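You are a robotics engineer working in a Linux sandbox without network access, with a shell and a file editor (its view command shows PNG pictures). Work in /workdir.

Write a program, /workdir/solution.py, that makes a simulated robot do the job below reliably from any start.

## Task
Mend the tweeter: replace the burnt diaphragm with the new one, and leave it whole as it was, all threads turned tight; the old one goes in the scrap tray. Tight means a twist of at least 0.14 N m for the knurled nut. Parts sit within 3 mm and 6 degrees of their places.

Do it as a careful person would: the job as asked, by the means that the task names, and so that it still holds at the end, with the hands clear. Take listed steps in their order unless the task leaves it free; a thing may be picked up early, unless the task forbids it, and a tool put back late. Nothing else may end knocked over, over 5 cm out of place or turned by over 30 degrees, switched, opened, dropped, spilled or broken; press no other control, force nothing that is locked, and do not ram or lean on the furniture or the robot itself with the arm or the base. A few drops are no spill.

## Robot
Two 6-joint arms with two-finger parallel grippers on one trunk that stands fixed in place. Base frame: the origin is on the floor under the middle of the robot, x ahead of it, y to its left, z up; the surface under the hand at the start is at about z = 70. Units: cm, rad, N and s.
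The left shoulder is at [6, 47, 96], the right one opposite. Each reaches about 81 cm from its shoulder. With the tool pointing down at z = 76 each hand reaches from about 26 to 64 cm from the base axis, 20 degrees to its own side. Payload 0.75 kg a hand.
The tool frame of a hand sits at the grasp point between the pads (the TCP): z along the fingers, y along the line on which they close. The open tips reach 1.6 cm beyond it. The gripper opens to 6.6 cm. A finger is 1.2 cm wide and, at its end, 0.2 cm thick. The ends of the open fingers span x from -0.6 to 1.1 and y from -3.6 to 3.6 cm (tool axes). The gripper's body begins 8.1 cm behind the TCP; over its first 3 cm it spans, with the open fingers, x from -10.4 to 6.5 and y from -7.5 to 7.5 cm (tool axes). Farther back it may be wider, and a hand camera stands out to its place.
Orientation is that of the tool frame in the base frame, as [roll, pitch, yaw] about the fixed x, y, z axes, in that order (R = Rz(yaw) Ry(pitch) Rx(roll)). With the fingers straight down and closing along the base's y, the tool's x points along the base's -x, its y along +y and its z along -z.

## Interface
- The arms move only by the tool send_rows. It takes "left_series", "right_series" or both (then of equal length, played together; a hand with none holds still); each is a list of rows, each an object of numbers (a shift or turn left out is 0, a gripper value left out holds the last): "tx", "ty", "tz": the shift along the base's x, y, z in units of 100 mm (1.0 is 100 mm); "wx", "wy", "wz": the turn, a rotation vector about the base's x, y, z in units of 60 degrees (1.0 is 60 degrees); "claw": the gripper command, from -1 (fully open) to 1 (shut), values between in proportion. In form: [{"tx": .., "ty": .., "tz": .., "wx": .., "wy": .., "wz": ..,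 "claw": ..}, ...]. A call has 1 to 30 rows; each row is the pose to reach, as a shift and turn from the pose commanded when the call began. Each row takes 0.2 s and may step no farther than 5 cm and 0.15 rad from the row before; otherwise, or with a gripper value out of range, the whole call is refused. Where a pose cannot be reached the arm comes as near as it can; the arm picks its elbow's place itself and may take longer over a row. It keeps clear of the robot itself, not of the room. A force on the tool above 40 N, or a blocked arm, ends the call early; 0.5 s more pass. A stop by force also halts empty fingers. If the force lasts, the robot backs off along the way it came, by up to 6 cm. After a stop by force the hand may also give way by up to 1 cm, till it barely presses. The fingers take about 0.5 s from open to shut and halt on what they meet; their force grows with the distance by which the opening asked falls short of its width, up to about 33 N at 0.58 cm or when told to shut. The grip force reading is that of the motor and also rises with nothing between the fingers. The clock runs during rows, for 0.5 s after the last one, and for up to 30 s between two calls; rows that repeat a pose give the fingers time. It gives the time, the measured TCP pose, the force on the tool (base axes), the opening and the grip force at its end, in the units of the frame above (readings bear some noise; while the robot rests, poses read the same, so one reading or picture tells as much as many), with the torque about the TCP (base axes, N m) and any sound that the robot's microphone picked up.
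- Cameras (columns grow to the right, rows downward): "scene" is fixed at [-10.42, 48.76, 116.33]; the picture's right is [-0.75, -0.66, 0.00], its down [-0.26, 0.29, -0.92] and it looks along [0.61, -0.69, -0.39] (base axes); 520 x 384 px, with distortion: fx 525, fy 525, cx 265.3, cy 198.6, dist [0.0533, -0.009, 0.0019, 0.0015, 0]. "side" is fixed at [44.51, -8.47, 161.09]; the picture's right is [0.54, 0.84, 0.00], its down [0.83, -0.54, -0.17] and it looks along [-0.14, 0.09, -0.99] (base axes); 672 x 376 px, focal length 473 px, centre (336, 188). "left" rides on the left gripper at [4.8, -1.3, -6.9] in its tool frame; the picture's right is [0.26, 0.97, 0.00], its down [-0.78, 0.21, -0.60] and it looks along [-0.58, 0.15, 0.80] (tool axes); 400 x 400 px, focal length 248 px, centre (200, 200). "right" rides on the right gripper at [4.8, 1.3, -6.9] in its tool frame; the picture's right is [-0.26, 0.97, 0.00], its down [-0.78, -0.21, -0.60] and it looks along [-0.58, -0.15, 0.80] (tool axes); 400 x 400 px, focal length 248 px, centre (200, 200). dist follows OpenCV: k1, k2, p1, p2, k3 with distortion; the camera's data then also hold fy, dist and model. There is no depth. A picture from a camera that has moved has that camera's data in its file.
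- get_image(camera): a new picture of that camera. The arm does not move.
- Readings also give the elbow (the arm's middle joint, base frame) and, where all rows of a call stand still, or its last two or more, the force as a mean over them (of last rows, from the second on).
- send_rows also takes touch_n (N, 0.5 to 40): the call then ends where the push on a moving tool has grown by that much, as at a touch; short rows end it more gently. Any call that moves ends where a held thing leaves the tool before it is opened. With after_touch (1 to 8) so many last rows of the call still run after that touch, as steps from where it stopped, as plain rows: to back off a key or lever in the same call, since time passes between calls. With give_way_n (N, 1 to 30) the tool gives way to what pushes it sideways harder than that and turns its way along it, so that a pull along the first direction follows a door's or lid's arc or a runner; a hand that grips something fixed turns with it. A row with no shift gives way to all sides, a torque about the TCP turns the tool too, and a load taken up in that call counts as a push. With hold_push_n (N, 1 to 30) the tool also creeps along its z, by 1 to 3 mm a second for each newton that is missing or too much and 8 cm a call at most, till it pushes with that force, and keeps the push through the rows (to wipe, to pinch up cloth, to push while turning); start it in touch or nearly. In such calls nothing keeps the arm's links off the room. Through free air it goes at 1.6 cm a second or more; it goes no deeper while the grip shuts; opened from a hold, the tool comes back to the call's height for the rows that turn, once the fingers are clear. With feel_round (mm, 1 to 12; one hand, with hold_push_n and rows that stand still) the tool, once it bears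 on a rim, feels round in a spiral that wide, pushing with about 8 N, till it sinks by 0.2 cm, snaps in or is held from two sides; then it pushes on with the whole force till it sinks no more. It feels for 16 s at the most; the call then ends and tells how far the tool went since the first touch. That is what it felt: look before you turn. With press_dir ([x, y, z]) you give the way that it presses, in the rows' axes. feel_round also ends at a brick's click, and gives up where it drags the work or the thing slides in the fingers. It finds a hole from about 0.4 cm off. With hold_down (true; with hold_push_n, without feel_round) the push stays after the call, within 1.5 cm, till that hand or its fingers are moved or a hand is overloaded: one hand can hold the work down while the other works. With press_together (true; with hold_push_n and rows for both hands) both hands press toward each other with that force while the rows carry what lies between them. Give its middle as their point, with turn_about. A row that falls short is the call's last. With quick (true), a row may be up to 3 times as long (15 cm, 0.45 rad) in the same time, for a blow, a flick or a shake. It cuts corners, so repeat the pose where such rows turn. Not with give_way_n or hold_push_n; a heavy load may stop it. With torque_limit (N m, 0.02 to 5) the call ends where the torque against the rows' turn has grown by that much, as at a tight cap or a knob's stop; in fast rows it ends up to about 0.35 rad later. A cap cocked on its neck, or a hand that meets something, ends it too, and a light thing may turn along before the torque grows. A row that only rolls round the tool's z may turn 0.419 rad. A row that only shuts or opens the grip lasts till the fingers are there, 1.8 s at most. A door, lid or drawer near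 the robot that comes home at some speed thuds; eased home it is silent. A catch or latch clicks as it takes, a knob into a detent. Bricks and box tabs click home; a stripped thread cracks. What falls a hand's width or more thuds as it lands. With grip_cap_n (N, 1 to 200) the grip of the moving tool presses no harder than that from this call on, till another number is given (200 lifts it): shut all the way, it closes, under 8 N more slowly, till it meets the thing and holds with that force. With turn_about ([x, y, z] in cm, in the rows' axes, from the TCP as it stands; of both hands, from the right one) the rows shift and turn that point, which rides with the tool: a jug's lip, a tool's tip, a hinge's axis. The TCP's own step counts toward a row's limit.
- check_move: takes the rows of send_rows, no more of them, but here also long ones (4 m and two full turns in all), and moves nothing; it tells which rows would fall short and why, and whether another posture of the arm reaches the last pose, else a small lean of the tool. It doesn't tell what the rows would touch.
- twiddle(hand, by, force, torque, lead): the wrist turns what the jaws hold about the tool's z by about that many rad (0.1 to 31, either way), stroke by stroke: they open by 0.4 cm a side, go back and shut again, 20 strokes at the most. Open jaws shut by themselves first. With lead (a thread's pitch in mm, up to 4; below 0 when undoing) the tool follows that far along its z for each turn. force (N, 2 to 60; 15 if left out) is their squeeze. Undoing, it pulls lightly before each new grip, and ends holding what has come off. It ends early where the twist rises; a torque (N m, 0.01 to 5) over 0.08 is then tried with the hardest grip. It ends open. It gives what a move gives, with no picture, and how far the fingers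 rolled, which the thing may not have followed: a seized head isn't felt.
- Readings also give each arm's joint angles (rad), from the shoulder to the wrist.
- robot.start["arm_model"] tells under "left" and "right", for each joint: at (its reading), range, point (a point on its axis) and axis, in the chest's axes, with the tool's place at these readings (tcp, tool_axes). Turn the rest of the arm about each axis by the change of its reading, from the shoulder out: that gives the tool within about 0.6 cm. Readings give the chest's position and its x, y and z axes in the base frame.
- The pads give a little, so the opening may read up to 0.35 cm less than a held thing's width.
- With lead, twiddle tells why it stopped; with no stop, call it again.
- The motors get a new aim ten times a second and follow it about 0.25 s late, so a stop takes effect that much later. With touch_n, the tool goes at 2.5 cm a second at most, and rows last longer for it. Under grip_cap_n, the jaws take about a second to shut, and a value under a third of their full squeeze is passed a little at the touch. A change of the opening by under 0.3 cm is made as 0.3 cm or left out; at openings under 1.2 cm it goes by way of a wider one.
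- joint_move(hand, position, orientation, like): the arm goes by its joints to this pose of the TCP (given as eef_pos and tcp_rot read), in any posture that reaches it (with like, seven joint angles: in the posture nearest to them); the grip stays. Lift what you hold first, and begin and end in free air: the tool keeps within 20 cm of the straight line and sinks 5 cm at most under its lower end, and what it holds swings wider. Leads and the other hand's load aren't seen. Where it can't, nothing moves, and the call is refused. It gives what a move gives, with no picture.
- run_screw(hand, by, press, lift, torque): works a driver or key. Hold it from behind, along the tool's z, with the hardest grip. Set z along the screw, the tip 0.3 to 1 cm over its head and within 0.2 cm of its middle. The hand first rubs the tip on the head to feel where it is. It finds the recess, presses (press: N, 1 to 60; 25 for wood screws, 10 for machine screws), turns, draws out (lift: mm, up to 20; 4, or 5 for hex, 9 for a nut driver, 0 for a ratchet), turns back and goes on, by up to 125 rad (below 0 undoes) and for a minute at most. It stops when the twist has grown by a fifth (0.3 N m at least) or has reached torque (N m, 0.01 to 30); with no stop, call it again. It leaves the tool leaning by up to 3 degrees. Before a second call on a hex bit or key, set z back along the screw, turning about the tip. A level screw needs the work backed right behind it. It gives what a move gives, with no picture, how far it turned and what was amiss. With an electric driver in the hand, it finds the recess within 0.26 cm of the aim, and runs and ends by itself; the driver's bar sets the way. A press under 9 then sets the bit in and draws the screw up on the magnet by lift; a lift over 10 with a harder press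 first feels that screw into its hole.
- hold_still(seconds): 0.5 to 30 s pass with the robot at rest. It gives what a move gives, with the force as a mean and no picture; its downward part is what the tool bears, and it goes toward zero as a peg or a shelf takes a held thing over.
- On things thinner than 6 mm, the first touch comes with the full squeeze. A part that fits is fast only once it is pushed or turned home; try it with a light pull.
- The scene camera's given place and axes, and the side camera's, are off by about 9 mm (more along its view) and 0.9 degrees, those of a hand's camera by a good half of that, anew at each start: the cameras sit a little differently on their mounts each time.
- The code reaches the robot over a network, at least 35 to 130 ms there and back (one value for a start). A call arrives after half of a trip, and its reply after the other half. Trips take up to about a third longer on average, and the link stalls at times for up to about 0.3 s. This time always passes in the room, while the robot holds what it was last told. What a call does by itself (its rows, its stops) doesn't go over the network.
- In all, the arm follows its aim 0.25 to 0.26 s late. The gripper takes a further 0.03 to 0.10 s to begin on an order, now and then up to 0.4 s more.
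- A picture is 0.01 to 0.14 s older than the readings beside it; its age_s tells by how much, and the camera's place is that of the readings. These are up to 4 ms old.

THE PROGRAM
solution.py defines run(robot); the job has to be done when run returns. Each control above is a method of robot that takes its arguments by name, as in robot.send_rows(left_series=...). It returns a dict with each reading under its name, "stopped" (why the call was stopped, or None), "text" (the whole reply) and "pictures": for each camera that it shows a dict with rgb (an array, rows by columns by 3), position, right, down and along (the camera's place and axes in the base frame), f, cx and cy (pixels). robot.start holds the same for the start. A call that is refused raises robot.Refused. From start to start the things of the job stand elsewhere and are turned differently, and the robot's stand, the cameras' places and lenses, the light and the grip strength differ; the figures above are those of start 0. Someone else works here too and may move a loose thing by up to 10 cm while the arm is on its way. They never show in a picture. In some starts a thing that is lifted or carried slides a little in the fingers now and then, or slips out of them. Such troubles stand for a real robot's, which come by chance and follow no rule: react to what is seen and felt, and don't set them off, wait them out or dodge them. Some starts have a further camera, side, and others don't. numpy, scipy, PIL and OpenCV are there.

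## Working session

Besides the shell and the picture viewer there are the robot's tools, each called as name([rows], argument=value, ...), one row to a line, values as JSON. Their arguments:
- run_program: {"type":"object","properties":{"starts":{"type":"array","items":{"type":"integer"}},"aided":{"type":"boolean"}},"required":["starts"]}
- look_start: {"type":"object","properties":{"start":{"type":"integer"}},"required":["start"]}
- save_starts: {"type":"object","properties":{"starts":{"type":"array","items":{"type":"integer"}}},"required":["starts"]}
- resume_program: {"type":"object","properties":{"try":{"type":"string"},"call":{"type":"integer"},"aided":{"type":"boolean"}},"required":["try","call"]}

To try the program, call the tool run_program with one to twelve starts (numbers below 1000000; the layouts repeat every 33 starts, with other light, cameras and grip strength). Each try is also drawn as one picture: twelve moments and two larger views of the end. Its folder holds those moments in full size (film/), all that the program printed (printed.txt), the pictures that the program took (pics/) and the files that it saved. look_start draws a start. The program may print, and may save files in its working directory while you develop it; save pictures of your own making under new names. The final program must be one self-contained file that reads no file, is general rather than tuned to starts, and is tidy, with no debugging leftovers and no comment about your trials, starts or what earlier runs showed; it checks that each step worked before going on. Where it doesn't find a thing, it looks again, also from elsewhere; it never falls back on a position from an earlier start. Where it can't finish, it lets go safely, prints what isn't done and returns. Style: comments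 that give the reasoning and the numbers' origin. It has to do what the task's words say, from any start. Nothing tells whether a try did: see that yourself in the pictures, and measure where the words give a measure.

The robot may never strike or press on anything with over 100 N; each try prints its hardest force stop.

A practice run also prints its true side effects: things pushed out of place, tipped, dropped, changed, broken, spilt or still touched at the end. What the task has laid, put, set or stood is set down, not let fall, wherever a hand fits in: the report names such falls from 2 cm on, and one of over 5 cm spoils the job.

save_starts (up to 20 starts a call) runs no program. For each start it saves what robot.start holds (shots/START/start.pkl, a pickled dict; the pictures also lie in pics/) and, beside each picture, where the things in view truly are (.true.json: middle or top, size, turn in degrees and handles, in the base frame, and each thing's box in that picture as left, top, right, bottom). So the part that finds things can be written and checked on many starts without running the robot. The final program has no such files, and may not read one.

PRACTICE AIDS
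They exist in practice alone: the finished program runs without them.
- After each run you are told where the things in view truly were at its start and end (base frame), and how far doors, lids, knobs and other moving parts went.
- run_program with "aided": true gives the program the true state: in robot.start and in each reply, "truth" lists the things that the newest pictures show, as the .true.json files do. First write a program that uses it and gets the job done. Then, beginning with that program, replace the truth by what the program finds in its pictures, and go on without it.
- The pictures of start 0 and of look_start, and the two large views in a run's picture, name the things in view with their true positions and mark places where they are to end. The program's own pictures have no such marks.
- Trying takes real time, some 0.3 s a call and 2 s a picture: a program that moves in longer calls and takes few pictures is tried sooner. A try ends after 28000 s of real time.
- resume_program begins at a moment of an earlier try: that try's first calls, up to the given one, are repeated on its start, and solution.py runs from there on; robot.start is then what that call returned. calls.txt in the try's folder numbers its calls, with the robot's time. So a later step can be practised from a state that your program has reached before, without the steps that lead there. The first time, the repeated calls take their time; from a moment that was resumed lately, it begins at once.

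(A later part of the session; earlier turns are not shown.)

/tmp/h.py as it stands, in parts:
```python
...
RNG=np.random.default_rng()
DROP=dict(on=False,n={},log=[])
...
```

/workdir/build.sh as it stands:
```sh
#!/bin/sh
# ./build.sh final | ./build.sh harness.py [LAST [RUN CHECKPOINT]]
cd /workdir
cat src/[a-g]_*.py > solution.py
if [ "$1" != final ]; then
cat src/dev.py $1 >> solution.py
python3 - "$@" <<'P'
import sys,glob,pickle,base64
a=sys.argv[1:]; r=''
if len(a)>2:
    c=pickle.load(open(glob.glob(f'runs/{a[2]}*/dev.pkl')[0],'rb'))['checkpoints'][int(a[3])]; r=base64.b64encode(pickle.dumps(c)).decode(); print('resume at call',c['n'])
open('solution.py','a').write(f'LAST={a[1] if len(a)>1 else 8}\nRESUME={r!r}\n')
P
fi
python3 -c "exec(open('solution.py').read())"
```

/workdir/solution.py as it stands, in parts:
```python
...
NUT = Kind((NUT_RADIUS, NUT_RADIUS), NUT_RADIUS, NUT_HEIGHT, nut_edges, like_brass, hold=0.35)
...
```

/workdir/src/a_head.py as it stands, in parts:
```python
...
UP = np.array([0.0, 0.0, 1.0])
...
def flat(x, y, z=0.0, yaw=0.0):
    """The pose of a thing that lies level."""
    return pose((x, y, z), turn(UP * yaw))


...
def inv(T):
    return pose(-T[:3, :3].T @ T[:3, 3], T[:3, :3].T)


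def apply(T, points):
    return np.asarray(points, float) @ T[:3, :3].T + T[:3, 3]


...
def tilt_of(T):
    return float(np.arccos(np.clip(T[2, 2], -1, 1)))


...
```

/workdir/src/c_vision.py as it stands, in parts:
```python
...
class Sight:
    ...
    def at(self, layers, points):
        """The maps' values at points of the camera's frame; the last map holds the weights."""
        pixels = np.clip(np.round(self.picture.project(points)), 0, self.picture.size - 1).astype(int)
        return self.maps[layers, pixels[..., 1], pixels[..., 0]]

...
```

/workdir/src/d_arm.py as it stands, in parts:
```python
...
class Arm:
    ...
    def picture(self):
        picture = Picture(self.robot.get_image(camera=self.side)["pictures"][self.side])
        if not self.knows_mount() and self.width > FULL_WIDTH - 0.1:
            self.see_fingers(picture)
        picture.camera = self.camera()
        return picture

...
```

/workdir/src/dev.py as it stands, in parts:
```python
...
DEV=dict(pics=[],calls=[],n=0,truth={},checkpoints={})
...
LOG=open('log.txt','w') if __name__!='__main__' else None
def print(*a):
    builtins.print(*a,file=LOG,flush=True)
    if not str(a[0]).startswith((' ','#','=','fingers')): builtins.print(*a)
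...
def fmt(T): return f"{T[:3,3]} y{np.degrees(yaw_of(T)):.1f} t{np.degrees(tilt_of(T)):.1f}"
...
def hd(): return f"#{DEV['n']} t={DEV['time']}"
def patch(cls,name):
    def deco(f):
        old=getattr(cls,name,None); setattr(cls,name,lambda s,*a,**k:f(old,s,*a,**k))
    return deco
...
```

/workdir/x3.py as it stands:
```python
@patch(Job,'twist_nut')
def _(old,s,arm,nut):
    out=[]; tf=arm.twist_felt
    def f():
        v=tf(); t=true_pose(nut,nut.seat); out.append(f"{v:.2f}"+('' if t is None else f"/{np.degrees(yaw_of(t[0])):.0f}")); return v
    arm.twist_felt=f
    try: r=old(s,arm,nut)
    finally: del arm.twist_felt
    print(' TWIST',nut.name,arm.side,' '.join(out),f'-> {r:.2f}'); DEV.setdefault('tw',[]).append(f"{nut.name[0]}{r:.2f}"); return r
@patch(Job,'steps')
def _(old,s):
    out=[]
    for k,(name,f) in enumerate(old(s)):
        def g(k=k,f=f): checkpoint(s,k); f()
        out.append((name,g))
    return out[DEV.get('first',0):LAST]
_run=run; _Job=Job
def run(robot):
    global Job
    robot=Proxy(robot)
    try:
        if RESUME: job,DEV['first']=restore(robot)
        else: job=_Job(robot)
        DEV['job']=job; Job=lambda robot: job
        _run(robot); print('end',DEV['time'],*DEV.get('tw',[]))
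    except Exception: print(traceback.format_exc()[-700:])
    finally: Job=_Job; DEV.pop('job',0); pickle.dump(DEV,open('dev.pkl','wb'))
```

```bash
cd /workdir; cat src/d_arm.py
```

```text
# ---------------------------------------------------------------- an arm

FULL_WIDTH = 6.6
LEAST_SLACK = 0.7      # cm short of full stretch, which leaves the elbow bent by 0.3 rad
STROKE = 2.85          # rad that the wrist may roll to either side; its range is 3.05
SHOULDER, WRIST, PITCH, ROLL = 1, [3, 4, 5], 4, 5


def claw_for(width):
    return float(np.clip(1 - 2 * width / FULL_WIDTH, -1, 1))


class Arm:
    """One arm, moved by the true pose of its tool in the room.

    The readings are off by a steady error in each joint. Those errors, the robot's place
    in the room and the camera's seat on its mount are the state of a Kalman filter that
    each picture of the magnet improves. Friction leaves each joint a dead band; it is fed
    forward, and what is left is learned from the readings.
    """

    def __init__(self, robot, side):
        self.robot, self.side = robot, side
        self.sign = 1 if side == "left" else -1
        self.chain = Chain(robot.start, side)
        self.read(robot.start)
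        self.command = self.chain.forward(self.q)
        self.aim, self.ready = self.q.copy(), self.q.copy()
        # Joint errors, base shift and yaw, twist of the camera, lean of the arm's mount.
        self.state = np.zeros(18)
        self.covariance = np.diag(np.r_[[0.035] * 6, 4.0, 4.0, 1.0, 0.06, [0.007] * 3, [0.4] * 3, 0.01, 0.01] ** 2)
        self.last_seen = self.q.copy()
        self.learned, self.kick = np.zeros((2, 6)), np.full(6, 0.005)
        s = -self.sign
        axes = np.array([[-0.256 * s, 0.967, 0], [-0.778, -0.207 * s, -0.597], [-0.578, -0.153 * s, 0.802]])
        self.nominal_mount = pose((4.8, 1.3 * s, -6.9), Rotation.from_matrix(axes.T).as_matrix())

    # ---- where the tool is

    def read(self, reply):
        """Joins the read angles and the read pose, whose angles scatter alike (0.6 mrad) and
        whose place scatters by 0.12 mm. The pose alone says little about a stretched elbow."""
        self.reply = reply
        q = np.array(reply[self.side + "_joint angles"])[self.chain.used]
        R = Rotation.from_euler("xyz", reply[self.side + "_tcp_rot"]).as_matrix()
        T, J = self.chain.forward(q, True)
        weight = np.repeat([1, 0.0006 / 0.012], 3)
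        error = weight * np.r_[turn_vector(R @ T[:3, :3].T), reply[self.side + "_eef_pos"] - T[:3, 3]]
        J = J * weight[:, None]
        self.q = q + np.linalg.solve(J.T @ J + np.eye(6), J.T @ error)
        self.width = float(reply[self.side + "_gripper_width"])

    def base(self, state=None):
        state = self.state if state is None else state
        return flat(*state[6:10]) @ turned(np.eye(4), (*state[16:], 0), self.chain.shoulder)

    def origin(self):
        """Where the robot stands in the room."""
        return self.state[6:9]

    def mount(self, state=None):
        state = self.state if state is None else state
        return twist(state[10:16]) @ self.nominal_mount

    def tool(self, state=None):
        state = self.state if state is None else state
        return self.base(state) @ self.chain.forward(self.q + state[:6])

    def camera(self, state=None):
        return self.tool(state) @ self.mount(state)

    def joints_for(self, T, near):
        return self.chain.inverse(inv(self.base()) @ T, near, self.state[:6])

    def slack(self, T):
        """How much farther the wrist could stretch at a pose, or at each of many. Low down,
        the shoulder's stop keeps the upper arm from pointing at the wrist."""
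        chain = self.chain
        wrist = apply(inv(self.base()), T[..., :3, 3] - chain.hand * T[..., :3, 2]) - chain.shoulder
        out, up = np.linalg.norm(wrist[..., :2], axis=-1), wrist[..., 2]
        # LEAST_SLACK alone keeps the shoulder 0.03 to 0.07 rad off its stop; 0.02 less will do.
        rise = np.maximum(np.arctan2(up, out), chain.least_rise - self.state[SHOULDER] - 0.02)
        return chain.fore - np.hypot(out - chain.upper * np.cos(rise), up - chain.upper * np.sin(rise))

    def roll_for(self, T):
        """How far the wrist is rolled, clockwise, at upright poses: it makes up the difference
        between the arm's heading and the tool's."""
        out = T[..., :2, 3] - apply(self.base(), self.chain.shoulder)[:2]
        return wrap(np.arctan2(out[..., 1], out[..., 0]) - np.arctan2(-T[..., 0, 1], T[..., 1, 1]))

    def cheapest(self, poses, costs):
        """The number of the cheapest of some leaning poses that the joints reach with the
        wrist bent enough to aim the tool, or None."""
        for k in np.argsort(costs)[:min(np.isfinite(costs).sum(), 60)]:
            T = poses[k]
            q = self.joints_for(T, self.joints_for(downward(T[:3, 3] + UP * 5, yaw_of(T)), self.ready))
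            miss = untwist(inv(T) @ self.base() @ self.chain.forward(q + self.state[:6]))
            if np.abs(miss).max() < 0.02 and 0.45 < q[PITCH] < self.chain.limits[PITCH, 1] - 0.1 and abs(wrap(q[ROLL])) < STROKE:
                return k
        return None

    def within_reach(self, T, pivot=None):
        """Leans a pose, about its fingertips or a pivot, till the elbow stays a little bent."""
        pivot = apply(T, (0, 0, TIP)) if pivot is None else pivot
        axis = np.cross(pivot - apply(self.base(), self.chain.shoulder), UP)
        for _ in range(200):
            if self.slack(T) > LEAST_SLACK:
                break
            T = turned(T, 0.003 * axis / np.linalg.norm(axis), pivot)
        return T

    def jacobian(self, point):
        """How the joints turn the tool and shift one of its points, in the room."""
        T, J = self.chain.forward(self.q + self.state[:6], True)
        J[3:] += np.cross(J[:3].T, T[:3, :3] @ point).T
        R = self.base()[:3, :3]
        return np.vstack([R @ J[:3], R @ J[3:]])

    # ---- seeing

    def picture(self):
        picture = Picture(self.robot.get_image(camera=self.side)["pictures"][self.side])
        if not self.knows_mount() and self.width > FULL_WIDTH - 0.1:
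            self.see_fingers(picture)
        picture.camera = self.camera()
        return picture

    def own_solids(self):
        return [apply(inv(self.mount()), solid) for solid in finger_solids(self.width)]

    def absorb(self, predict, fit_with, noise):
        """One step of the filter. predict gives a thing's pose in the camera's frame from a
        state; fit_with fits it to the picture from that pose and its covariance."""
        prior = predict(self.state)
        H = np.array([untwist(inv(prior) @ predict(self.state + 1e-5 * e)) / 1e-5 for e in np.eye(len(self.state))]).T
        S = H @ self.covariance @ H.T + noise
        fit = fit_with(prior, S)
        if fit is not None:
            gain = self.covariance @ H.T @ np.linalg.inv(S)
            self.state = self.state + gain @ untwist(inv(prior) @ fit.pose)
            self.covariance = self.covariance - gain @ (S - fit.covariance) @ gain.T
        return fit

    def knows_mount(self):
        return self.covariance[15, 15] < 0.1 ** 2

    def see_fingers(self, picture):
        """Finds the camera's seat from the outlines of the open fingers. Only strong edges
        count, since the fingers' own facets offer a false fit some 5 mm away."""
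        table = finger_edges(self.width)

        def model(eye):
            return table

        def fit_with(prior, S):
            starts = [picture.search(model, [shifted(prior, (0, 0, z))], None, 40) for z in np.arange(-1.5, 1.6, 0.5)]
            fits = [picture.fit(model, prior, S, None, start, (12, 8, 5, 3, 2, 2), least=25) for start in starts]
            best = max(fits, key=lambda fit: fit.share)
            return best if best.share > 0.75 else None

        self.absorb(lambda state: inv(self.mount(state)), fit_with, spread(2e-4, 0.003))

    def doubt_magnet(self):
        """Work on the tweeter may shift it by 1 mm and turn it by a degree between its cleats."""
        swing = 0.015 * np.array([-self.state[7], self.state[6], 0, 1])
        self.covariance[6:10, 6:10] += np.outer(swing, swing) + np.diag([0.08, 0.08, 0, 0]) ** 2

    def see_magnet(self, picture, solids):
        """Corrects the arm's place from the magnet's edges; solids (room) may hide them."""
        # The links sag a little differently in each posture.
        moved = min(np.abs(self.q - self.last_seen)[:5].max(), 0.5)
        self.covariance[:6, :6] += np.eye(6) * (0.0003 + 0.004 * moved) ** 2

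        def hidden_at(T):
            return picture.mask(self.own_solids() + [apply(T, solid) for solid in solids])

        def fit_with(prior, S):
            J = picture.trace(magnet_edges, prior, None)[3]
            if len(J) < 20:
                return None
            doubt = float(np.sqrt(np.einsum("pi,ij,pj->p", J, S, J).max()))
            start = prior
            if doubt > 2.5:
                starts = [prior @ flat(0, 0, z, yaw) for z in (0, -0.8, 0.8, -1.6, 1.6)
                          for yaw in (0, -0.04, 0.04, -0.08, 0.08)][:25 if doubt > 6 else 1]
                start = picture.search(magnet_edges, starts, picture.mask(self.own_solids()),
                                       2 * int(min(1.5 * doubt, 25)))
                start = picture.fit(magnet_edges, prior, S, hidden_at(start), start, (8, 6, 4)).pose
            fit = picture.fit(magnet_edges, prior, S, hidden_at(start), start, (4, 3, 2, 2))
            return fit if fit.share > 0.75 and fit.count >= 20 else None

        # The read pose itself scatters by about 0.25 mm and 0.5 mrad.
        fit = self.absorb(lambda state: inv(self.camera(state)), fit_with, spread(5e-4, 0.025))
        if fit is not None:
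            self.last_seen = self.q.copy()
            picture.camera = inv(fit.pose)
        return fit

    # ---- moving

    def band(self, q):
        """By how much each joint's command must lead it to turn it backward and forward.
        Measured with test moves; the shoulder's grows with the weight that it carries."""
        reach = np.linalg.norm((self.chain.forward(q)[:3, 3] - self.chain.shoulder)[:2])
        middle = np.array([0.5, -0.55 * reach, -4, 1, -1, 0])
        half = np.array([2.5, 9 + 0.245 * reach, 8, 3, 4, 3])
        return np.array([middle - half, middle + half]) / 1000 + self.learned

    def send(self, rows, end, **options):
        """Sends rows that end at a commanded pose. A stop leaves the command at a pose that
        no reading tells, so it is then set anew, to where the arm rests."""
        self.read(self.robot.send_rows(**{self.side + "_series": rows}, **options))
        self.command = end
        if not self.reply["stopped"]:
            return True
        self.reset_command(self.chain.forward(self.q + self.band(self.q).mean(axis=0)))
        return False

    def play(self, aims, claw=None, **options):
        """Sends joint aims as rows, adding rows where a step would be too long."""
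        poses, last = [], self.command
        for aim in aims:
            T = self.chain.forward(aim)
            step = untwist(inv(last) @ T)
            count = max(1, int(np.ceil(max(np.linalg.norm(step[:3]) / 0.145, np.linalg.norm(step[3:]) / 4.8))))
            poses += [between(last, T, k / count) for k in range(1, count + 1)]
            last = T
        for first in range(0, len(poses), 30):
            rows = []
            for T in poses[first:first + 30]:
                shift = (T[:3, 3] - self.command[:3, 3]) / 10
                spin = turn_vector(T[:3, :3] @ self.command[:3, :3].T) / (np.pi / 3)
                row = dict(zip(("tx", "ty", "tz", "wx", "wy", "wz"), map(float, np.r_[shift, spin])))
                if claw is not None:
                    row["claw"] = float(claw)
                rows.append(row)
            if not self.send(rows, T, **options):
                return False
        self.aim = np.array(aims[-1])
        return True

    def roll(self, *steps, pace=0.41, **options):
        """Works the wrist's roll and the jaws alone. Each step is an angle to roll to
        (clockwise from above, by pace a row) and an opening that the jaws take first."""
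        rows, first = [], self.chain.clockwise * self.aim[ROLL]
        angle = first
        for goal, width in steps:
            for at in np.linspace(angle, goal, int(np.ceil(abs(goal - angle) / pace)) + 1):
                spin = self.command[:3, 2] * (at - first) / (np.pi / 3)
                rows.append(dict(zip(("wx", "wy", "wz", "claw"), map(float, np.r_[spin, claw_for(width)]))))
            angle = goal
        self.aim[ROLL] = self.chain.clockwise * angle
        return self.send(rows, self.command @ pose(R=turn(UP * (angle - first))), **options)

    def rolled(self):
        return self.chain.clockwise * self.q[ROLL]

    def twist_felt(self):
        """The torque that resists a clockwise roll."""
        return -float(self.chain.forward(self.q)[:3, 2] @ self.reply[self.side + "_wrist_torque"])

    def reset_command(self, T):
        """Goes to a pose of the base frame by joint_move, which leaves the command known."""
        like = np.zeros(7)
        self.aim = self.chain.inverse(T, self.q)
        like[self.chain.used] = self.aim
        self.read(self.robot.joint_move(hand=self.side, position=T[:3, 3].tolist(), like=like.tolist(),
                                        orientation=Rotation.from_matrix(T[:3, :3]).as_euler("xyz").tolist()))
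        self.command = T

    def follow(self, path, claw=None, free=True):
        """Leads the joints along a path, each from the side of its band that it goes to."""
        before = self.q.copy()
        points = np.array([before] + list(path))
        way, aims = np.zeros(6), []
        for k in range(1, len(points)):
            # A joint turns round only for more than its stick-slip of some 2 mrad.
            ahead = points[min(k + 2, len(points) - 1)] - points[k - 1]
            way = np.where(np.abs(ahead) > 0.002, np.sign(ahead), way)
            band = self.band(points[k])
            aims.append(points[k] + band.mean(axis=0) + way * (band[1] - band[0]) / 2)
        if not self.play(aims + aims[-1:], claw):
            return False
        if free:
            for j in np.flatnonzero(way):
                miss = points[-1, j] - self.q[j]
                if way[j] * (self.q[j] - before[j]) > 0.003 or way[j] * miss > 0.003:
                    self.learned[int(way[j] > 0), j] += 0.5 * np.clip(miss, -0.015, 0.015)
                    self.learned[int(way[j] < 0), j] += 0.2 * np.clip(miss, -0.015, 0.015)
            self.learned = np.clip(self.learned, -0.025, 0.025)
        return True

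    def route(self, goals, speed):
        """Joint angles along straight lines through these poses, by speed cm a row."""
        path, start, q = [], self.tool(), self.q
        for goal in map(self.within_reach, goals):
            end = q
            for share in (0.5, 1):
                end = self.joints_for(between(start, goal, share), end)
            detour = np.eye(6)[ROLL] * (wrap(end[ROLL]) - end[ROLL])
            count = int(np.ceil(max(np.linalg.norm(goal[:3, 3] - start[:3, 3]) / speed,
                                    np.abs(end + detour - q).max() / 0.13, 1)))
            for share in np.arange(1, count + 1) / count:
                q = self.joints_for(self.within_reach(between(start, goal, share)), q)
                path.append(q + share * detour)
            # A repeated row keeps the lagging arm from cutting the corner.
            path.append(path[-1])
            start, q = goal, path[-1]
        return path[:-1]

    def sweep(self, start, goal):
        """Poses, about 1 cm or 0.15 rad apart, that the tool passes between two."""
        rolls = self.roll_for(np.array([start, goal]))
        detour = rolls[1] - rolls[0] - wrap(rolls[1] - rolls[0])
        count = int(max(np.linalg.norm((goal - start)[:3, 3]), abs(rolls[1] - rolls[0]) / 0.15)) + 2
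        return [between(start, goal, share) @ flat(0, 0, 0, share * detour) for share in np.linspace(0, 1, count)]

    def move(self, *goals, speed=2.5, claw=None, free=True):
        return self.follow(self.route(goals, speed), claw, free)

    def nudge(self, change):
        """Turns joints by a few mrad. A short kick breaks the static friction; after it each
        command rests in the middle of its band, where the joint doesn't creep."""
        band = self.band(self.q)
        half = (band[1] - band[0]) / 2
        goal, way = self.q + change, np.sign(change)
        rest = goal + band.mean(axis=0)
        self.play([rest + way * (half + self.kick), rest + way * half * 0.6])
        self.kick = np.clip(self.kick + 0.6 * way * (goal - self.q), -0.003, 0.012)

    def miss(self, goal, point, landing):
        """The turn and shift that a point of the tool lacks. With a landing height it is
        judged where the shoulder alone would bring it down to that height."""
        T = self.tool()
        at, wanted = apply(T, point), apply(goal, point)
        if landing is not None:
            arc = self.jacobian(point)[3:, SHOULDER]
            at[:2] += arc[:2] / arc[2] * (landing - at[2])
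        return np.r_[turn_vector(goal[:3, :3] @ T[:3, :3].T), wanted - at]

    def settle(self, goal, point=(0, 0, TIP), side=0.07, height=0.15, yaw=0.03, landing=None, tries=16):
        """Brings a point of the tool to its place at goal, within these bounds. The whole arm
        comes to some mm; the shoulder then sets the height, and the wrist, whose friction is
        least, does the rest."""
        point = np.array(point, float)
        goal = self.within_reach(goal, apply(goal, point))
        for _ in range(tries):
            miss = self.miss(goal, point, landing)
            off = np.linalg.norm(miss[3:5])
            if abs(miss[5]) > 0.8 or np.linalg.norm(miss[:2]) > 0.025 or off > 0.45:
                aside = self.miss(goal, point, None)[3:] - miss[3:]
                self.move(shifted(goal, -aside), speed=0.8)
            elif abs(miss[5]) > height:
                self.follow([self.q + np.eye(6)[SHOULDER] * miss[5] / self.jacobian(point)[5, SHOULDER]])
            elif off > side or abs(miss[2]) > yaw:
                J = self.jacobian(point)[[2, 3, 4]][:, WRIST]
                change = np.zeros(6)
                change[WRIST] = np.linalg.solve(J, miss[[2, 3, 4]])
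                least = np.array([0.6 * side / self.chain.hand] * 2 + [0.6 * yaw])
                change[WRIST] *= np.abs(change[WRIST]) > least
                self.nudge(change)
            else:
                return True
        return False

    def sink(self, depth, point=(0, 0, TIP)):
        """Lowers the tool by the shoulder alone, along an arc that miss() foresees."""
        band = self.band(self.q)
        change = -depth / self.jacobian(np.array(point, float))[5, SHOULDER]
        first = self.q + band.mean(axis=0)
        first[SHOULDER] = self.q[SHOULDER] + band[1, SHOULDER]
        count = max(2, int(depth / 0.2))
        self.play([first + np.eye(6)[SHOULDER] * change * min(k / count, 1) for k in range(count + 2)])

    def rest(self, width=None):
        """Takes all push off the joints, so that the arm stays where it is; may set the opening."""
        rest = self.q + self.band(self.q).mean(axis=0)
        self.play([rest] * (1 if width is None else 3), None if width is None else claw_for(width))

    def land(self, goal):
        """Lowers what is held till it bears: the soft arm then stays above its aim, and
        pushes with some 15 N for each cm."""
        for depth in (0.25, 0.5, 0.75):
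            self.move(raised(goal, -depth), speed=0.3, free=False)
            if self.tool()[2, 3] > goal[2, 3] - depth + 0.22:
                return
```

```bash
cd /workdir; cat src/a_head.py src/b_shapes.py; cat falls.py ft.py; cat ed.py
```

```text
import cv2
import numpy as np
from scipy.spatial.transform import Rotation

UP = np.array([0.0, 0.0, 1.0])


class Trouble(Exception):
    """A step that could not be done."""


class Lost(Exception):
    """A thing is not where it was thought to be, in the hand or on the board."""

    def __init__(self, thing, how):
        super().__init__(f"the {thing.name} {how}")
        self.thing = thing


# ---------------------------------------------------------------- poses (4 x 4, cm)

def turn(vector):
    return Rotation.from_rotvec(vector).as_matrix()


def turn_vector(R):
    return Rotation.from_matrix(R).as_rotvec()


def pose(p=(0, 0, 0), R=None):
    T = np.eye(4)
    T[:3, 3] = p
    if R is not None:
        T[:3, :3] = R
    return T


def flat(x, y, z=0.0, yaw=0.0):
    """The pose of a thing that lies level."""
    return pose((x, y, z), turn(UP * yaw))


def downward(p, yaw):
    """A tool pose with the fingers straight down; at yaw 0 they close along y."""
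    return pose(p, turn(UP * yaw) @ np.diag([-1.0, 1.0, -1.0]))


def inv(T):
    return pose(-T[:3, :3].T @ T[:3, 3], T[:3, :3].T)


def apply(T, points):
    return np.asarray(points, float) @ T[:3, :3].T + T[:3, 3]


def lowest(T, points):
    """The height of the lowest of some points of a thing, at a pose or at each of many."""
    return (T[..., 2, :3] @ points.T).min(axis=-1) + T[..., 2, 3]


def twist(six):
    """A small pose change from its rotation vector and shift."""
    return pose(six[3:], turn(six[:3]))


def untwist(T):
    return np.r_[turn_vector(T[:3, :3]), T[:3, 3]]


def shifted(T, by):
    return pose(by) @ T


def raised(T, by):
    return shifted(T, UP * by)


def turned(T, vector, about):
    return pose(about) @ pose(R=turn(vector)) @ pose(-np.asarray(about, float)) @ T


def between(A, B, share):
    w = turn_vector(B[:3, :3] @ A[:3, :3].T)
    return pose(A[:3, 3] + share * (B[:3, 3] - A[:3, 3]), turn(share * w) @ A[:3, :3])


def yaw_of(T):
    return float(np.arctan2(-T[0, 1], T[1, 1]))


def tilt_of(T):
    return float(np.arccos(np.clip(T[2, 2], -1, 1)))


def wrap(angle, period=2 * np.pi):
    return (angle + period / 2) % period - period / 2


def spread(turns, shifts):
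    """A covariance for a pose from its standard deviations (rad, cm)."""
    return np.diag(np.r_[np.broadcast_to(turns, 3), np.broadcast_to(shifts, 3)] ** 2)


class Chain:
    """One arm's kinematics, from the model that the robot gives at the start."""

    def __init__(self, start, side):
        model = start["arm_model"][side]
        chest = pose(start["chest position"], np.array(start["chest axes"], float).T)
        # One of the seven listed joints is a dummy without an axis.
        self.used = [i for i, a in enumerate(model["axis"]) if np.linalg.norm(a) > 0.5]
        self.zero = np.array(model["at"])[self.used]
        self.limits = np.array(model["range"])[self.used]
        self.points = apply(chest, np.array(model["point"])[self.used])
        axes = np.array(model["axis"])[self.used] @ chest[:3, :3].T
        self.axes = axes / np.linalg.norm(axes, axis=1)[:, None]
        self.crosses = np.array([np.cross(np.eye(3), a) for a in self.axes])
        tool_axes = chest[:3, :3] @ np.array(model["tool_axes"]).T
        self.tool = pose(apply(chest, model["tcp"]), Rotation.from_matrix(tool_axes).as_matrix())
        self.shoulder = self.points[1]
        self.clockwise = float(np.sign(self.axes[-1] @ self.tool[:3, 2]))   # the arms are mirrored
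        self.hand = float(np.linalg.norm(self.tool[:3, 3] - self.points[4]))
        self.upper = float(np.linalg.norm(self.points[2] - self.points[1]))
        self.fore = float(np.linalg.norm(self.points[4] - self.points[2]))
        # How far the upper arm still points up when the shoulder is at its stop.
        self.least_rise = float(np.arcsin((self.points[2, 2] - self.shoulder[2]) / self.upper)
                                + self.zero[1] - self.limits[1, 1])

    def forward(self, q, jacobian=False):
        T, axes, points = np.eye(4), [], []
        for axis, point, K, angle in zip(self.axes, self.points, self.crosses, q - self.zero):
            axes.append(T[:3, :3] @ axis)
            points.append(apply(T, point))
            R = np.eye(3) + np.sin(angle) * K + (1 - np.cos(angle)) * K @ K
            T = T @ pose(point - R @ point, R)
        T = T @ self.tool
        if not jacobian:
            return T
        axes = np.array(axes)
        return T, np.vstack([axes.T, np.cross(axes, T[:3, 3] - np.array(points)).T])

    def inverse(self, goal, q, errors=0.0):
        """The joint readings nearest to q that give this pose, or come as near as can be."""
        q = np.array(q, float)
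        weight = np.r_[[self.hand] * 3, 1, 1, 1]
        for _ in range(60):
            T, J = self.forward(q + errors, True)
            error = weight * np.r_[turn_vector(goal[:3, :3] @ T[:3, :3].T), goal[:3, 3] - T[:3, 3]]
            if np.abs(error).max() < 1e-3:
                break
            J = J * weight[:, None]
            step = np.linalg.solve(J.T @ J + 0.05 * np.eye(6), J.T @ error)
            q += step * min(1.0, 0.3 / max(np.abs(step).max(), 1e-9))
            # The last joint turns all but full circle; its callers choose the way round.
            q[:-1] = np.clip(q[:-1], self.limits[:-1, 0], self.limits[:-1, 1])
        return q


# ---------------------------------------------------------------- the shapes of things
# Sizes are in cm and were measured by fitting these outlines to close pictures from many
# sides. The room's frame here is the tweeter's: the origin lies on the board under the
# magnet's axis, x points away from the robot, and the studs stand on the y axis.

PLATE_HALF, PLATE_FOOT, PLATE_TOP = 4.5, 0.2, 0.59
MAGNET_RADIUS, STEEL_RADIUS, STEEL_TOP = 4.1, 3.95, 3.2
STUD_Y, STUD_TOP, STUD_RADIUS = 3.0, 6.9, 0.2
PART_HALF, PART_CORNER = (2.4, 4.0), 1.8     # the outline of cover and diaphragms
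FLANGE, COVER_HEIGHT = 0.9, 1.53
LABEL_HALF = (0.8, 1.5)
HOLE_RADIUS = 0.3
NUT_RADIUS, NUT_FACE, NUT_HEIGHT = 1.1, 1.08, 1.4
COLLAR_RADIUS, COLLAR_HEIGHT = 0.75, 0.45    # under the nut's knurl
TRAY_HALF, TRAY_CORNER, TRAY_HEIGHT = (5.25, 6.25), 1.0, 2.8
TRAY_FLOOR, TRAY_WALL = 0.4, 0.25
CLEAT_HALF, CLEAT_TOP = 5.55, 0.9
BOARD_FRONT, BOARD_SIDE, BOARD_HEIGHT = -12.5, 22.5, 1.2
LEAFLET_FOOT, LEAFLET_LEAN = 7.85, 0.53      # it stands behind the tweeter and leans back
TIP = 1.7                                    # how far the fingertips reach beyond the TCP

# Which way the colour changes from inside an edge to outside it, as weights of R, G, B.
BRIGHTER, DARKER, ANY = (1, 1, 1), (-1, -1, -1), (0, 0, 0)
LESS_YELLOW, LESS_BLUE = (-1, -1, 1), (0, 0, -1)


def circle(radius, count, centre=(0, 0)):
    """Points on a circle and their outward normals."""
    angles = np.arange(count) * 2 * np.pi / count
    normals = np.c_[np.cos(angles), np.sin(angles)]
    return normals * radius + centre, normals


def rounded(half, corner, step):
    """Points on a rounded rectangle and their outward normals."""
    inner = np.array(half) - corner
    points, normals = [], []
    for axis in (0, 1):
        count = max(1, round(2 * inner[1 - axis] / step))
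        for along in ((np.arange(count) + 0.5) / count * 2 - 1) * inner[1 - axis]:
            for sign in (1, -1):
                normal = np.eye(2)[axis] * sign
                points.append(normal * half[axis] + np.eye(2)[1 - axis] * along)
                normals.append(normal)
    count = 4 * round(corner * np.pi / 2 / step)
    for angle in (np.arange(count) + 0.5) * 2 * np.pi / max(count, 1):
        normal = np.array([np.cos(angle), np.sin(angle)])
        points.append(np.sign(normal) * inner + corner * normal)
        normals.append(normal)
    return np.array(points), np.array(normals)


def outside(points, half, corner):
    """How far points lie outside a rounded rectangle; below zero within it."""
    beyond = np.abs(points[..., :2]) - half + corner
    return np.linalg.norm(np.maximum(beyond, 0), axis=-1) + np.minimum(beyond.max(axis=-1), 0) - corner


def ground(points):
    """The height of the board or the table under points."""
    return np.where((points[..., 0] > BOARD_FRONT) & (np.abs(points[..., 1]) < BOARD_SIDE), 0.0, -BOARD_HEIGHT)


def lifted(points, z):
    return np.c_[points, np.broadcast_to(z, len(points))]


def prism(points, bottom, top):
    return np.r_[lifted(points, bottom), lifted(points, top)]


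def skin(pieces, step):
    """A table of the patches that make the surface of some upright pieces, each given as
    (half, corner, bottom, top, colour): place, outward area and the number of the piece."""
    def middles(low, high):
        count = max(1, round((high - low) / step))
        return low + (np.arange(count) + 0.5) * (high - low) / count

    tables = []
    for number, (half, corner, bottom, top, _) in enumerate(pieces):
        rim, normals = rounded(half, corner, step)
        face = np.array([(x, y) for x in middles(-half[0], half[0]) for y in middles(-half[1], half[1])])
        face, levels = face[outside(face, half, corner) < 0], middles(bottom, top)
        wall_area = (4 * sum(half) - (8 - 2 * np.pi) * corner) * (top - bottom) / len(rim) / len(levels)
        face_area = (4 * half[0] * half[1] - (4 - np.pi) * corner ** 2) / len(face)
        table = np.vstack([np.c_[lifted(rim, z), lifted(normals * wall_area, 0.0)] for z in levels]
                          + [np.c_[lifted(face, z), lifted(0 * face, way * face_area)]
                             for z, way in ((bottom, -1), (top, 1))])
        for other_half, other_corner, low, high, _ in pieces[:number] + pieces[number + 1:]:
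            z = table[:, 2] + 0.005 * np.sign(table[:, 5])
            table = table[(z < low) | (z > high) | (outside(table, other_half, other_corner) > 0)]
        tables.append(lifted(table, number))
    return np.vstack(tables)


def edges(outline, z, change, keep=slice(None)):
    """A table of edge points: place, tangent, outward direction and colour change."""
    points, normals = outline
    normals = lifted(normals, 0.0)
    table = np.c_[lifted(points, z), np.cross(UP, normals), normals,
                  np.broadcast_to(change, (len(points), 3))]
    return table[keep]


def facing(outline, eye):
    """Where an upright wall shows its face to the eye, so that its foot is the outline."""
    points, normals = outline
    return ((eye[:2] - points) * normals).sum(axis=1) > 0


def clear_of(table, eye, radius, top):
    """The edge points that an upright cylinder round the origin doesn't hide."""
    points = table[:, :3]
    rise = np.clip((top - points[:, 2]) / (eye[2] - points[:, 2]), 0, 1)
    ray = (eye - points)[:, :2]
    share = np.clip(-(points[:, :2] * ray).sum(axis=1) / (ray * ray).sum(axis=1), 0, rise)
    return table[np.linalg.norm(points[:, :2] + share[:, None] * ray, axis=1) > radius]


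PLATE_OUTLINE = rounded((PLATE_HALF, PLATE_HALF), 0.25, 0.25)
# Cleats, 5 cm long, hide the middle of each side.
PLATE_CORNERS = tuple(part[np.abs(PLATE_OUTLINE[0]).min(axis=1) > 2.8] for part in PLATE_OUTLINE)
STEEL_OUTLINE = circle(STEEL_RADIUS, 72)
PART_OUTLINE = rounded(PART_HALF, PART_CORNER, 0.35)
LABEL_OUTLINE = rounded(LABEL_HALF, 0.1, 0.25)
NUT_OUTLINE = circle(NUT_FACE, 36)
TRAY_OUTLINE = rounded(TRAY_HALF, TRAY_CORNER, 0.5)


def magnet_edges(eye):
    """The corners of the black plate against the wood, and the rim of the steel top."""
    return np.r_[clear_of(edges(PLATE_CORNERS, np.where(facing(PLATE_CORNERS, eye), PLATE_FOOT, PLATE_TOP), BRIGHTER),
                          eye, MAGNET_RADIUS + 0.15, STEEL_TOP),
                 edges(STEEL_OUTLINE, STEEL_TOP, LESS_BLUE)]


def cover_edges(eye):
    foot = facing(PART_OUTLINE, eye)
    return np.r_[edges(PART_OUTLINE, COVER_HEIGHT, ANY, ~foot),
                 edges(LABEL_OUTLINE, COVER_HEIGHT, DARKER)]


def diaphragm_edges(eye):
    holes = [edges(circle(HOLE_RADIUS, 10, (0, y)), FLANGE, ANY) for y in (-STUD_Y, STUD_Y)]
    return np.vstack([edges(PART_OUTLINE, FLANGE, ANY)] + holes)


def nut_edges(eye):
    wall = circle(NUT_RADIUS, 36)
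    return np.r_[edges(NUT_OUTLINE, NUT_HEIGHT, ANY), edges(wall, COLLAR_HEIGHT, ANY, facing(wall, eye))]


def tray_edges(eye):
    return edges(TRAY_OUTLINE, TRAY_HEIGHT, LESS_YELLOW)


def finger_corners(width, sign):
    """In the tool's frame: the tip's outer front, inner front and inner back corners, then a
    point up the outer front edge and one up the inner back edge."""
    corners = np.array([[0.835, 0.225, 1.718], [0.835, -0.006, 1.718], [-0.137, -0.006, 1.718],
                        [1.603, 1.791, -2.0], [-1.824, 0.459, -3.0]])
    corners[:, 1] = sign * (corners[:, 1] + width / 2)
    return corners


def finger_edges(width):
    """The three straight edges that outline each finger near its tip."""
    rows = []
    for sign in (1, -1):
        corners = finger_corners(width, sign)
        middle = corners[[0, 2, 3, 4]].mean(axis=0)
        for a, b, count, first, last in ((0, 3, 14, 0.06, 0.9), (1, 2, 6, 0.15, 0.85),
                                         (2, 4, 16, 0.05, 0.95)):
            along = corners[b] - corners[a]
            for share in np.linspace(first, last, count):
                point = corners[a] + share * along
                rows.append(np.r_[point, along, point - middle, BRIGHTER])
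    return np.array(rows)


def finger_solids(width):
    """Convex pieces that hold the fingers as far up as a hand's camera sees them."""
    solids = []
    for sign in (1, -1):
        corners = finger_corners(width, sign)
        upper = np.array([[1.7, 0.4, -2.0], [2.0, 0.6, -4.0], [2.0, 2.7, -4.0],
                          [-2.4, 0.6, -4.6], [-2.4, 2.9, -4.6]])
        shoulder = np.array([[x, y, z] for x, z in ((2.0, -3.0), (3.0, -4.2), (2.8, -6.0), (0.0, -6.0))
                             for y in (0.5, 3.2)])
        for extra in (upper, shoulder):
            extra[:, 1] = sign * (extra[:, 1] + width / 2)
        solids += [np.r_[corners, upper], shoulder]
    return solids


def finger_points(width):
    """Points on the outside of the fingers, in the tool's frame."""
    return np.array([(x, side * (width / 2 + 0.3 + 0.45 * up), TIP - up)
                     for up in (0, 0.8, 1.6, 3.0, 4.7) for side in (1, -1)
                     for x in (-0.6 - 0.3 * up, 0.25, 1.1 + 0.2 * up)])


def body_points(count):
    """Points on the camera and on the front of the gripper's body, so many along each side."""
    camera = [(7.5, y, -5.5) for y in np.linspace(-3.5, 3.5, count)]
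    body = [(x, y, -8.1) for x in np.linspace(-10.4, 6.5, count) for y in np.linspace(-7.5, 7.5, count)]
    return np.array(camera + body)


import pickle,glob,numpy as np
def load():
    out=[]
    for d in sorted(glob.glob('runs/029*')):
        D=pickle.load(open(d+'/dev.pkl','rb'))
        for k,f in enumerate(D.get('falls',[])):
            f=dict(f); f['id']=f"{d[14:]}.{k}"; f['P']=[D['pics'][i] for i in f['pics']]; f['low']=f['truth']['foot_top_z'][0]-71.2
            out.append(f)
    return out
if __name__=='__main__':
    F=load(); pickle.dump(F,open('v/falls.pkl','wb'))
import pickle,glob,sys,numpy as np
for f in ('a_head','b_shapes','c_vision','d_arm','e_room'): exec(open(f'src/{f}.py').read())
np.set_printoptions(precision=2,suppress=True,linewidth=200)
def pic(p):
    P=Picture(dict(rgb=p['rgb'],f=p['f'],cx=p['centre'][0]+.5,cy=p['centre'][1]+.5)); P.camera=p['camera']; return P
def nominal(side):
    s=-1 if side=='left' else 1
    axes = np.array([[-0.256 * s, 0.967, 0], [-0.778, -0.207 * s, -0.597], [-0.578, -0.153 * s, 0.802]])
    return pose((4.8, 1.3 * s, -6.9), Rotation.from_matrix(axes.T).as_matrix())
if __name__=='__main__':
    D=pickle.load(open(glob.glob(f'runs/{sys.argv[1]}*/dev.pkl')[0],'rb'))
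    for i in map(int,sys.argv[2:]):
        p=D['pics'][i]; P=pic(p); N=nominal(p['side']); prior=inv(N); S=spread(0.007,0.4)
        for dw in (0,-0.1,0.1):
          table=finger_edges(p['width']+dw)
          for start,reaches in ((None,(4,3,2,2)),(None,(25,18,12,8,5,3,2,2)),(P.search(lambda e:table,[prior],None,30),(12,8,5,3,2,2))):
            f=P.fit(lambda e:table,prior,S,start=start,reaches=reaches); m=untwist(inv(f.pose)@inv(N))
            if f.share>0.6: print(i,f"w{p['width']:.2f}{dw:+.1f} f{p['f']:.1f} share {f.share:.2f}",np.degrees(m[:3]),m[3:],'sd',np.degrees(np.sqrt(np.diag(f.covariance))[:3]),np.sqrt(np.diag(f.covariance))[3:])
def sub(f,a,b):
    f='/workdir/src/'+f; s=open(f).read(); assert s.count(a)==1,(f,a,s.count(a)); open(f,'w').write(s.replace(a,b))
```

```bash
cd /workdir; cat > x11.py <<'E'
MODE=RNG.choice(MODES)
def want_drop(thing):
    n=DROP['n']
    if MODE=='none' or sum(n.values())>=MAXDROP: return False
    return (thing.kind is NUT)==(MODE=='nut') and n.get(thing.name,0)<(2 if MODE=='nut' else 1) and RNG.random()<PDROP
def truth_of(job,thing,at):
    name={'cover':'black back cover'}.get(thing.name,'knurled nut' if 'nut' in thing.name else thing.name)
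    if name not in DEV['truth']: return None,None
    m=DEV['truth']['driver magnet'][0]; M=flat(*m['centre'][:2],71.2,np.radians(m['yaw']+90))
    return min([(apply(inv(M),t['centre']),t) for t in DEV['truth'][name]],key=lambda x:np.linalg.norm(x[0][:2]-at[:2]))
@patch(Job,'likely_pose')
def _(old,s,sights,thing,near):
    T,q=old(s,sights,thing,near); c=apply(T,UP*thing.kind.top/2); p,t=truth_of(s,thing,c)
    print(f' {hd()} MATCH {thing.name} pics {[x.picture.id for x in sights]} at {c} t{np.degrees(tilt_of(T)):.0f} sure {q:.2f}'+('' if p is None else f" | true {p} t{t['tilt']}"))
    DEV.setdefault('falls',[]).append(dict(name=thing.name,near=near,T=T,q=q,centre=p,truth=t,pics=[x.picture.id for x in sights]))
    return T,q
@patch(Job,'examine')
def _(old,s,thing,point):
    r=old(s,thing,point); print(f' {hd()} EXAMINE {thing.name} {r} {thing.place}'); return r
@patch(Job,'find')
def _(old,s,thing):
    t0=DEV['time']; old(s,thing)
    if thing.fell:
        c=apply(thing.pose,UP*thing.kind.top/2); p,t=truth_of(s,thing,c)
        print(f"found {thing.name[:5]} {thing.place} {c.round(1)} t{np.degrees(tilt_of(thing.pose)):.0f}"+('' if p is None else f" err {np.linalg.norm(p-c):.1f} t{t['tilt']}"))
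@patch(Room,'plan_pick')
def _(old,s,arms,thing):
    r=old(s,arms,thing); print(f' {hd()} PICK {thing.name}',None if r is None else f"{r[0].side} at {r[1][:3,3]} tool tilt {180-np.degrees(tilt_of(r[1])):.0f} lean {180-np.degrees(tilt_of(inv(thing.pose)@r[1])):.0f} w{r[2]}"); return r
@patch(Room,'plan_righting')
def _(old,s,arm,thing,grip,width):
    r=old(s,arm,thing,grip,width); print(f' {hd()} RIGHTING to',fmt(r)); return r
@patch(Room,'plan_drag')
def _(old,s,arms,thing):
    r=old(s,arms,thing); print(f' {hd()} DRAG',r[0].side,r[1][:3,3],r[2]); return r
print('mode',MODE) if LOG else None
E
cat > mk.sh <<'E'
#!/bin/sh
# ./mk.sh MODES MAXDROP PDROP [RUN CHECKPOINT]
cd /workdir
(cat x3.py xd.py; echo "MODES='$1'.split(','); MAXDROP=$2; PDROP=$3"; cat x11.py) > /tmp/h.py
./build.sh /tmp/h.py 11 $4 $5
E
chmod +x mk.sh; export OMP_NUM_THREADS=1 OPENBLAS_NUM_THREADS=1; ./mk.sh none 0 0; (time python3 findtest.py) 2>&1 | tail -15; (time python3 plantest.py 0 7) 2>&1 | tail -25
```

```text
start1 (-1.8,-0.5 0.67) (10.0,-1.8 0.34)|(-1.8,-0.5 0.67) (8.2,-13.2 0.38)|(-3.5,-0.8 0.53) (-5.5,24.5 0.35)|(-3.5,-0.8 0.67) (-5.2,24.5 0.27)
start11 (0.2,1.8 0.83) (10.8,-10.8 0.33)|(0.2,1.8 0.88) (10.8,-10.8 0.31)|(-0.2,-2.0 0.67) (-4.0,21.0 0.35)|(-0.2,-2.2 0.73) (11.2,12.8 0.34)
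start21 (-1.5,0.5 0.75) (8.8,-12.0 0.37)|(-1.8,0.5 0.75) (7.8,-12.2 0.31)|(-3.2,-2.0 0.62) (9.0,-14.5 0.28)|(-3.2,-1.8 0.63) (10.0,-1.5 0.29)
start3 (1.2,-2.0 0.87) (-10.2,-28.2 0.46)|(1.2,-2.2 0.92) (-10.2,-28.2 0.46)|(-3.2,-0.2 0.64) (10.5,15.5 0.59)|(-1.8,-0.2 0.66) (10.5,-13.5 0.35)
start31 (-1.5,0.5 0.69) (9.8,-4.0 0.31)|(-1.0,0.2 0.68) (10.5,-12.2 0.45)|(-0.8,0.8 0.52) (-0.5,26.5 0.39)|(-0.5,1.0 0.55) (9.5,15.5 0.39)
start7 (-0.2,0.0 0.65) (10.8,-0.8 0.35)|(-0.5,-0.2 0.63) (11.2,0.2 0.30)|(1.2,-1.0 0.67) (1.2,25.0 0.33)|(1.2,-0.8 0.66) (1.2,25.0 0.33)
Traceback (most recent call last):
  File "/workdir/findtest.py", line 30, in <module>
    S=V.spots(k.half,k.corner,k.colour,(V.grid[...,0]>-12.5)&(abs(V.grid[...,1])<22.5))
                              ^^^^^^^^
AttributeError: 'Kind' object has no attribute 'colour'. Did you mean: 'colours'?

real	0m1.799s
user	0m1.552s
sys	0m0.127s
12 7 [43.5 -2. ] rig:r(-10,-8,-0)s3.5 lef:l(-8,12,-0)s0.5 cov:r(-8,-16,180)s1.4 MOVED(-1,13) bur:ls2.0L15 new:rs1.2 cov:rs1.4 rig:rs3.5 lef:ls0.5 14s
13 7 [38.5 -2. ] rig:r(-9,-10,-0)s6.3 lef:l(-8,14,-0)s4.0 cov:r(-2,-12,-60)s3.6 bur:ls1.5 new:rs3.4 cov:rs3.6 MOVED(-9,-15) rig:rs6.3 lef:ls4.0 11s
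14 7 [43.5 -2. ] rig:r(2,-10,-0)s4.4 lef:l(-8,12,-0)s1.3 cov:r(-6,-12,120)s2.3 bur:ls1.2L9 new:rs2.1 cov:rs2.3 rig:rs4.4 MOVED(-7,7) lef:ls1.3 11s
15 7 [38.5  3. ] rig:r(2,-10,-0)s2.9 lef:l(-8,18,-0)s7.7 cov:l(-10,10,-0)s5.0 bur:ls4.9 new:rs1.9L5 MOVED(-9,5) cov:ls5.0 rig:rs2.9 lef:ls7.7 13s
16 7 [38.5 -2. ] rig:r(-6,-10,-0)s7.3 lef:l(-8,14,-0)s4.5 cov:r(3,-10,-0)s4.5 bur:ls2.0 new:rs4.3 cov:rs4.5 MOVED(0,-13) rig:rs7.3 lef:ls4.5 8s
17 7 [33.5 -2. ] rig:r(-5,-8,-0)s10.1 lef:r(-5,-20,-0)s5.0 cov:r(4,-10,-0)s7.2 MOVED(-6,13) bur:ls3.5 new:rs7.0 cov:rs7.2 rig:rs10.1 lef:rs5.0 10s
18 7 [38.5  3. ] rig:r(0,-10,-0)s3.5 lef:l(-8,18,-0)s7.1 cov:l(-10,10,-0)s4.3 bur:ls4.2 new:rs2.0L5 cov:ls4.3 rig:rs3.5 lef:ls7.1 11s
19 7 [43.5  3. ] rig:r(-0,-10,-0)s0.9 lef:l(-8,16,-0)s4.8 cov:l(-10,8,-0)s2.2 bur:ls2.1 new:r(-10,-2,-0)s4.9 new:ls2.1 MOVED(-7,11) TROUBLE no hand can bring the cover on the studs 17s
20 7 [43.5 -2. ] rig:r(-7,-8,-0)s3.3 lef:l(-8,12,-0)s1.1 cov:r(1,-20,-90)s2.0L5 bur:ls1.4L9 MOVED(0,-10) new:rs2.3L5 cov:rs2.0L5 rig:rs3.3 lef:ls1.1 17s
21 7 [38.5 -2. ] rig:r(0,-10,-0)s8.1 lef:r(-5,-18,-0)s3.2 cov:r(-7,-12,-30)s5.3 bur:ls1.4 new:rs5.2 cov:rs5.3 MOVED(-3,-16) rig:rs8.1 lef:rs3.2 12s
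22 7 [33.5  3. ] rig:r(4,-10,-0)s6.1 lef:l(-6,8,-0)s10.8 cov:r(-4,-10,-90)s3.1 bur:ls7.8 new:rs3.0 MOVED(-7,-14) cov:rs3.1 rig:rs6.1 lef:ls10.8 10s
23 7 [43.5  8. ] rig:l(-8,14,-0)s3.9 lef:l(-9,20,-0)s8.2 cov:l(-9,6,-0)s5.9 bur:ls5.8 new:r(-8,-10,180)s3.0 new:ls2.9 cov:ls5.9 MOVED(-9,6) rig:ls3.9 lef:ls8.2 14s
24 7 [38.5 -2. ] rig:r(-9,-0,-0)s6.7 lef:l(-8,6,-0)s4.8 cov:r(-5,-12,-60)s4.0 MOVED(-2,16) bur:ls2.3 new:rs3.8 cov:rs4.0 rig:rs6.7 lef:ls4.8 11s
25 7 [43.5 -2. ] rig:r(-0,-18,-0)s3.3 lef:l(-8,12,-0)s0.9 cov:r(3,-12,180)s2.4L5 bur:ls1.3L9 new:rs2.3L5 cov:rs2.4L5 MOVED(-8,-21) rig:rs3.3 lef:ls0.9 18s
26 7 [33.5 -2. ] rig:r(1,-10,-0)s9.4 lef:r(-6,-20,-0)s4.3 cov:r(-7,-10,-90)s6.5 bur:ls3.3 new:rs6.4 cov:rs6.5 rig:rs9.4 MOVED(-2,-20) lef:rs4.3 9s
27 7 [43.5 -2. ] rig:r(-9,-16,-0)s4.1 lef:l(-8,12,-0)s1.0 cov:r(-9,-8,180)s1.9 bur:r(-10,2,180)s1.8 bur:ls5.0 MOVED(-1,-18) new:rs1.8 cov:rs1.9 rig:rs4.1 lef:ls1.0 10s
28 7 [43.5  3. ] rig:r(-0,-16,-0)s0.7 lef:l(-8,16,-0)s5.0 cov:l(-10,8,-0)s2.4 bur:ls2.3 new:r(-10,-2,180)s4.7 new:ls2.3 cov:ls2.4 rig:rs0.7 MOVED(-11,10) lef:ls5.0 11s
29 7 [43.5 -2. ] rig:r(-8,-18,-0)s3.9 lef:l(-8,12,-0)s1.4 cov:r(-8,-10,180)s1.7 bur:ls1.3L9 new:rs1.6 cov:rs1.7 rig:rs3.9 MOVED(-10,16) lef:ls1.4 12s
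30 7 [43.5  3. ] rig:r(-0,-10,-0)s0.5 lef:l(-8,16,-0)s4.3 cov:l(-10,8,180)s2.2 bur:ls2.0 new:r(-10,-2,-0)s4.4 new:ls2.0 cov:ls2.2 MOVED(-0,-16) rig:rs0.5 lef:ls4.3 15s
31 7 [43.5 -2. ] rig:r(-7,-8,-0)s4.4 lef:l(-8,12,-0)s0.8 cov:r(0,-10,90)s2.3 bur:ls2.2L15 new:rs2.1 cov:rs2.3 rig:rs4.4 MOVED(-11,16) lef:ls0.8 21s
32 7 [33.5  3. ] rig:r(-6,-8,-0)s4.9 lef:l(-6,8,-0)s10.6 cov:r(-6,-18,-90)s2.0 bur:ls7.5 new:rs2.3 cov:rs2.0 MOVED(-10,-3) TROUBLE no hand can bring the right nut on the studs 11s

real	6m55.429s
user	12m51.054s
sys	0m35.589s
```

```bash
cd /workdir; export OMP_NUM_THREADS=1 OPENBLAS_NUM_THREADS=1; sed -i 's/k\.colour,/k.colours[0],/' findtest.py; ./mk.sh nut,flat 3 0.6; (time python3 findtest.py) 2>&1 | tail -12; cat lg.sh
```

```text
Traceback (most recent call last):
  File "/workdir/findtest.py", line 26, in <module>
    if name=='knurled nut': thing=min(R.nuts,key=lambda t:np.linalg.norm((t.pose-T)[:3,3]))
                                  ~~~^^^^^^^^^^^^^^^^^^^^^^^^^^^^^^^^^^^^^^^^^^^^^^^^^^^^^^
  File "/workdir/findtest.py", line 26, in <lambda>
    if name=='knurled nut': thing=min(R.nuts,key=lambda t:np.linalg.norm((t.pose-T)[:3,3]))
                                                                          ~~~~~~^~
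TypeError: unsupported operand type(s) for -: 'NoneType' and 'float'

real	0m3.778s
user	0m3.639s
sys	0m0.109s
#!/bin/sh
# lg.sh RUN PATTERN before after
grep -m1 -B$3 -A$4 -E "$2" runs/$1/log.txt | sed 's/  */ /g' | cut -c1-${5:-200}
```

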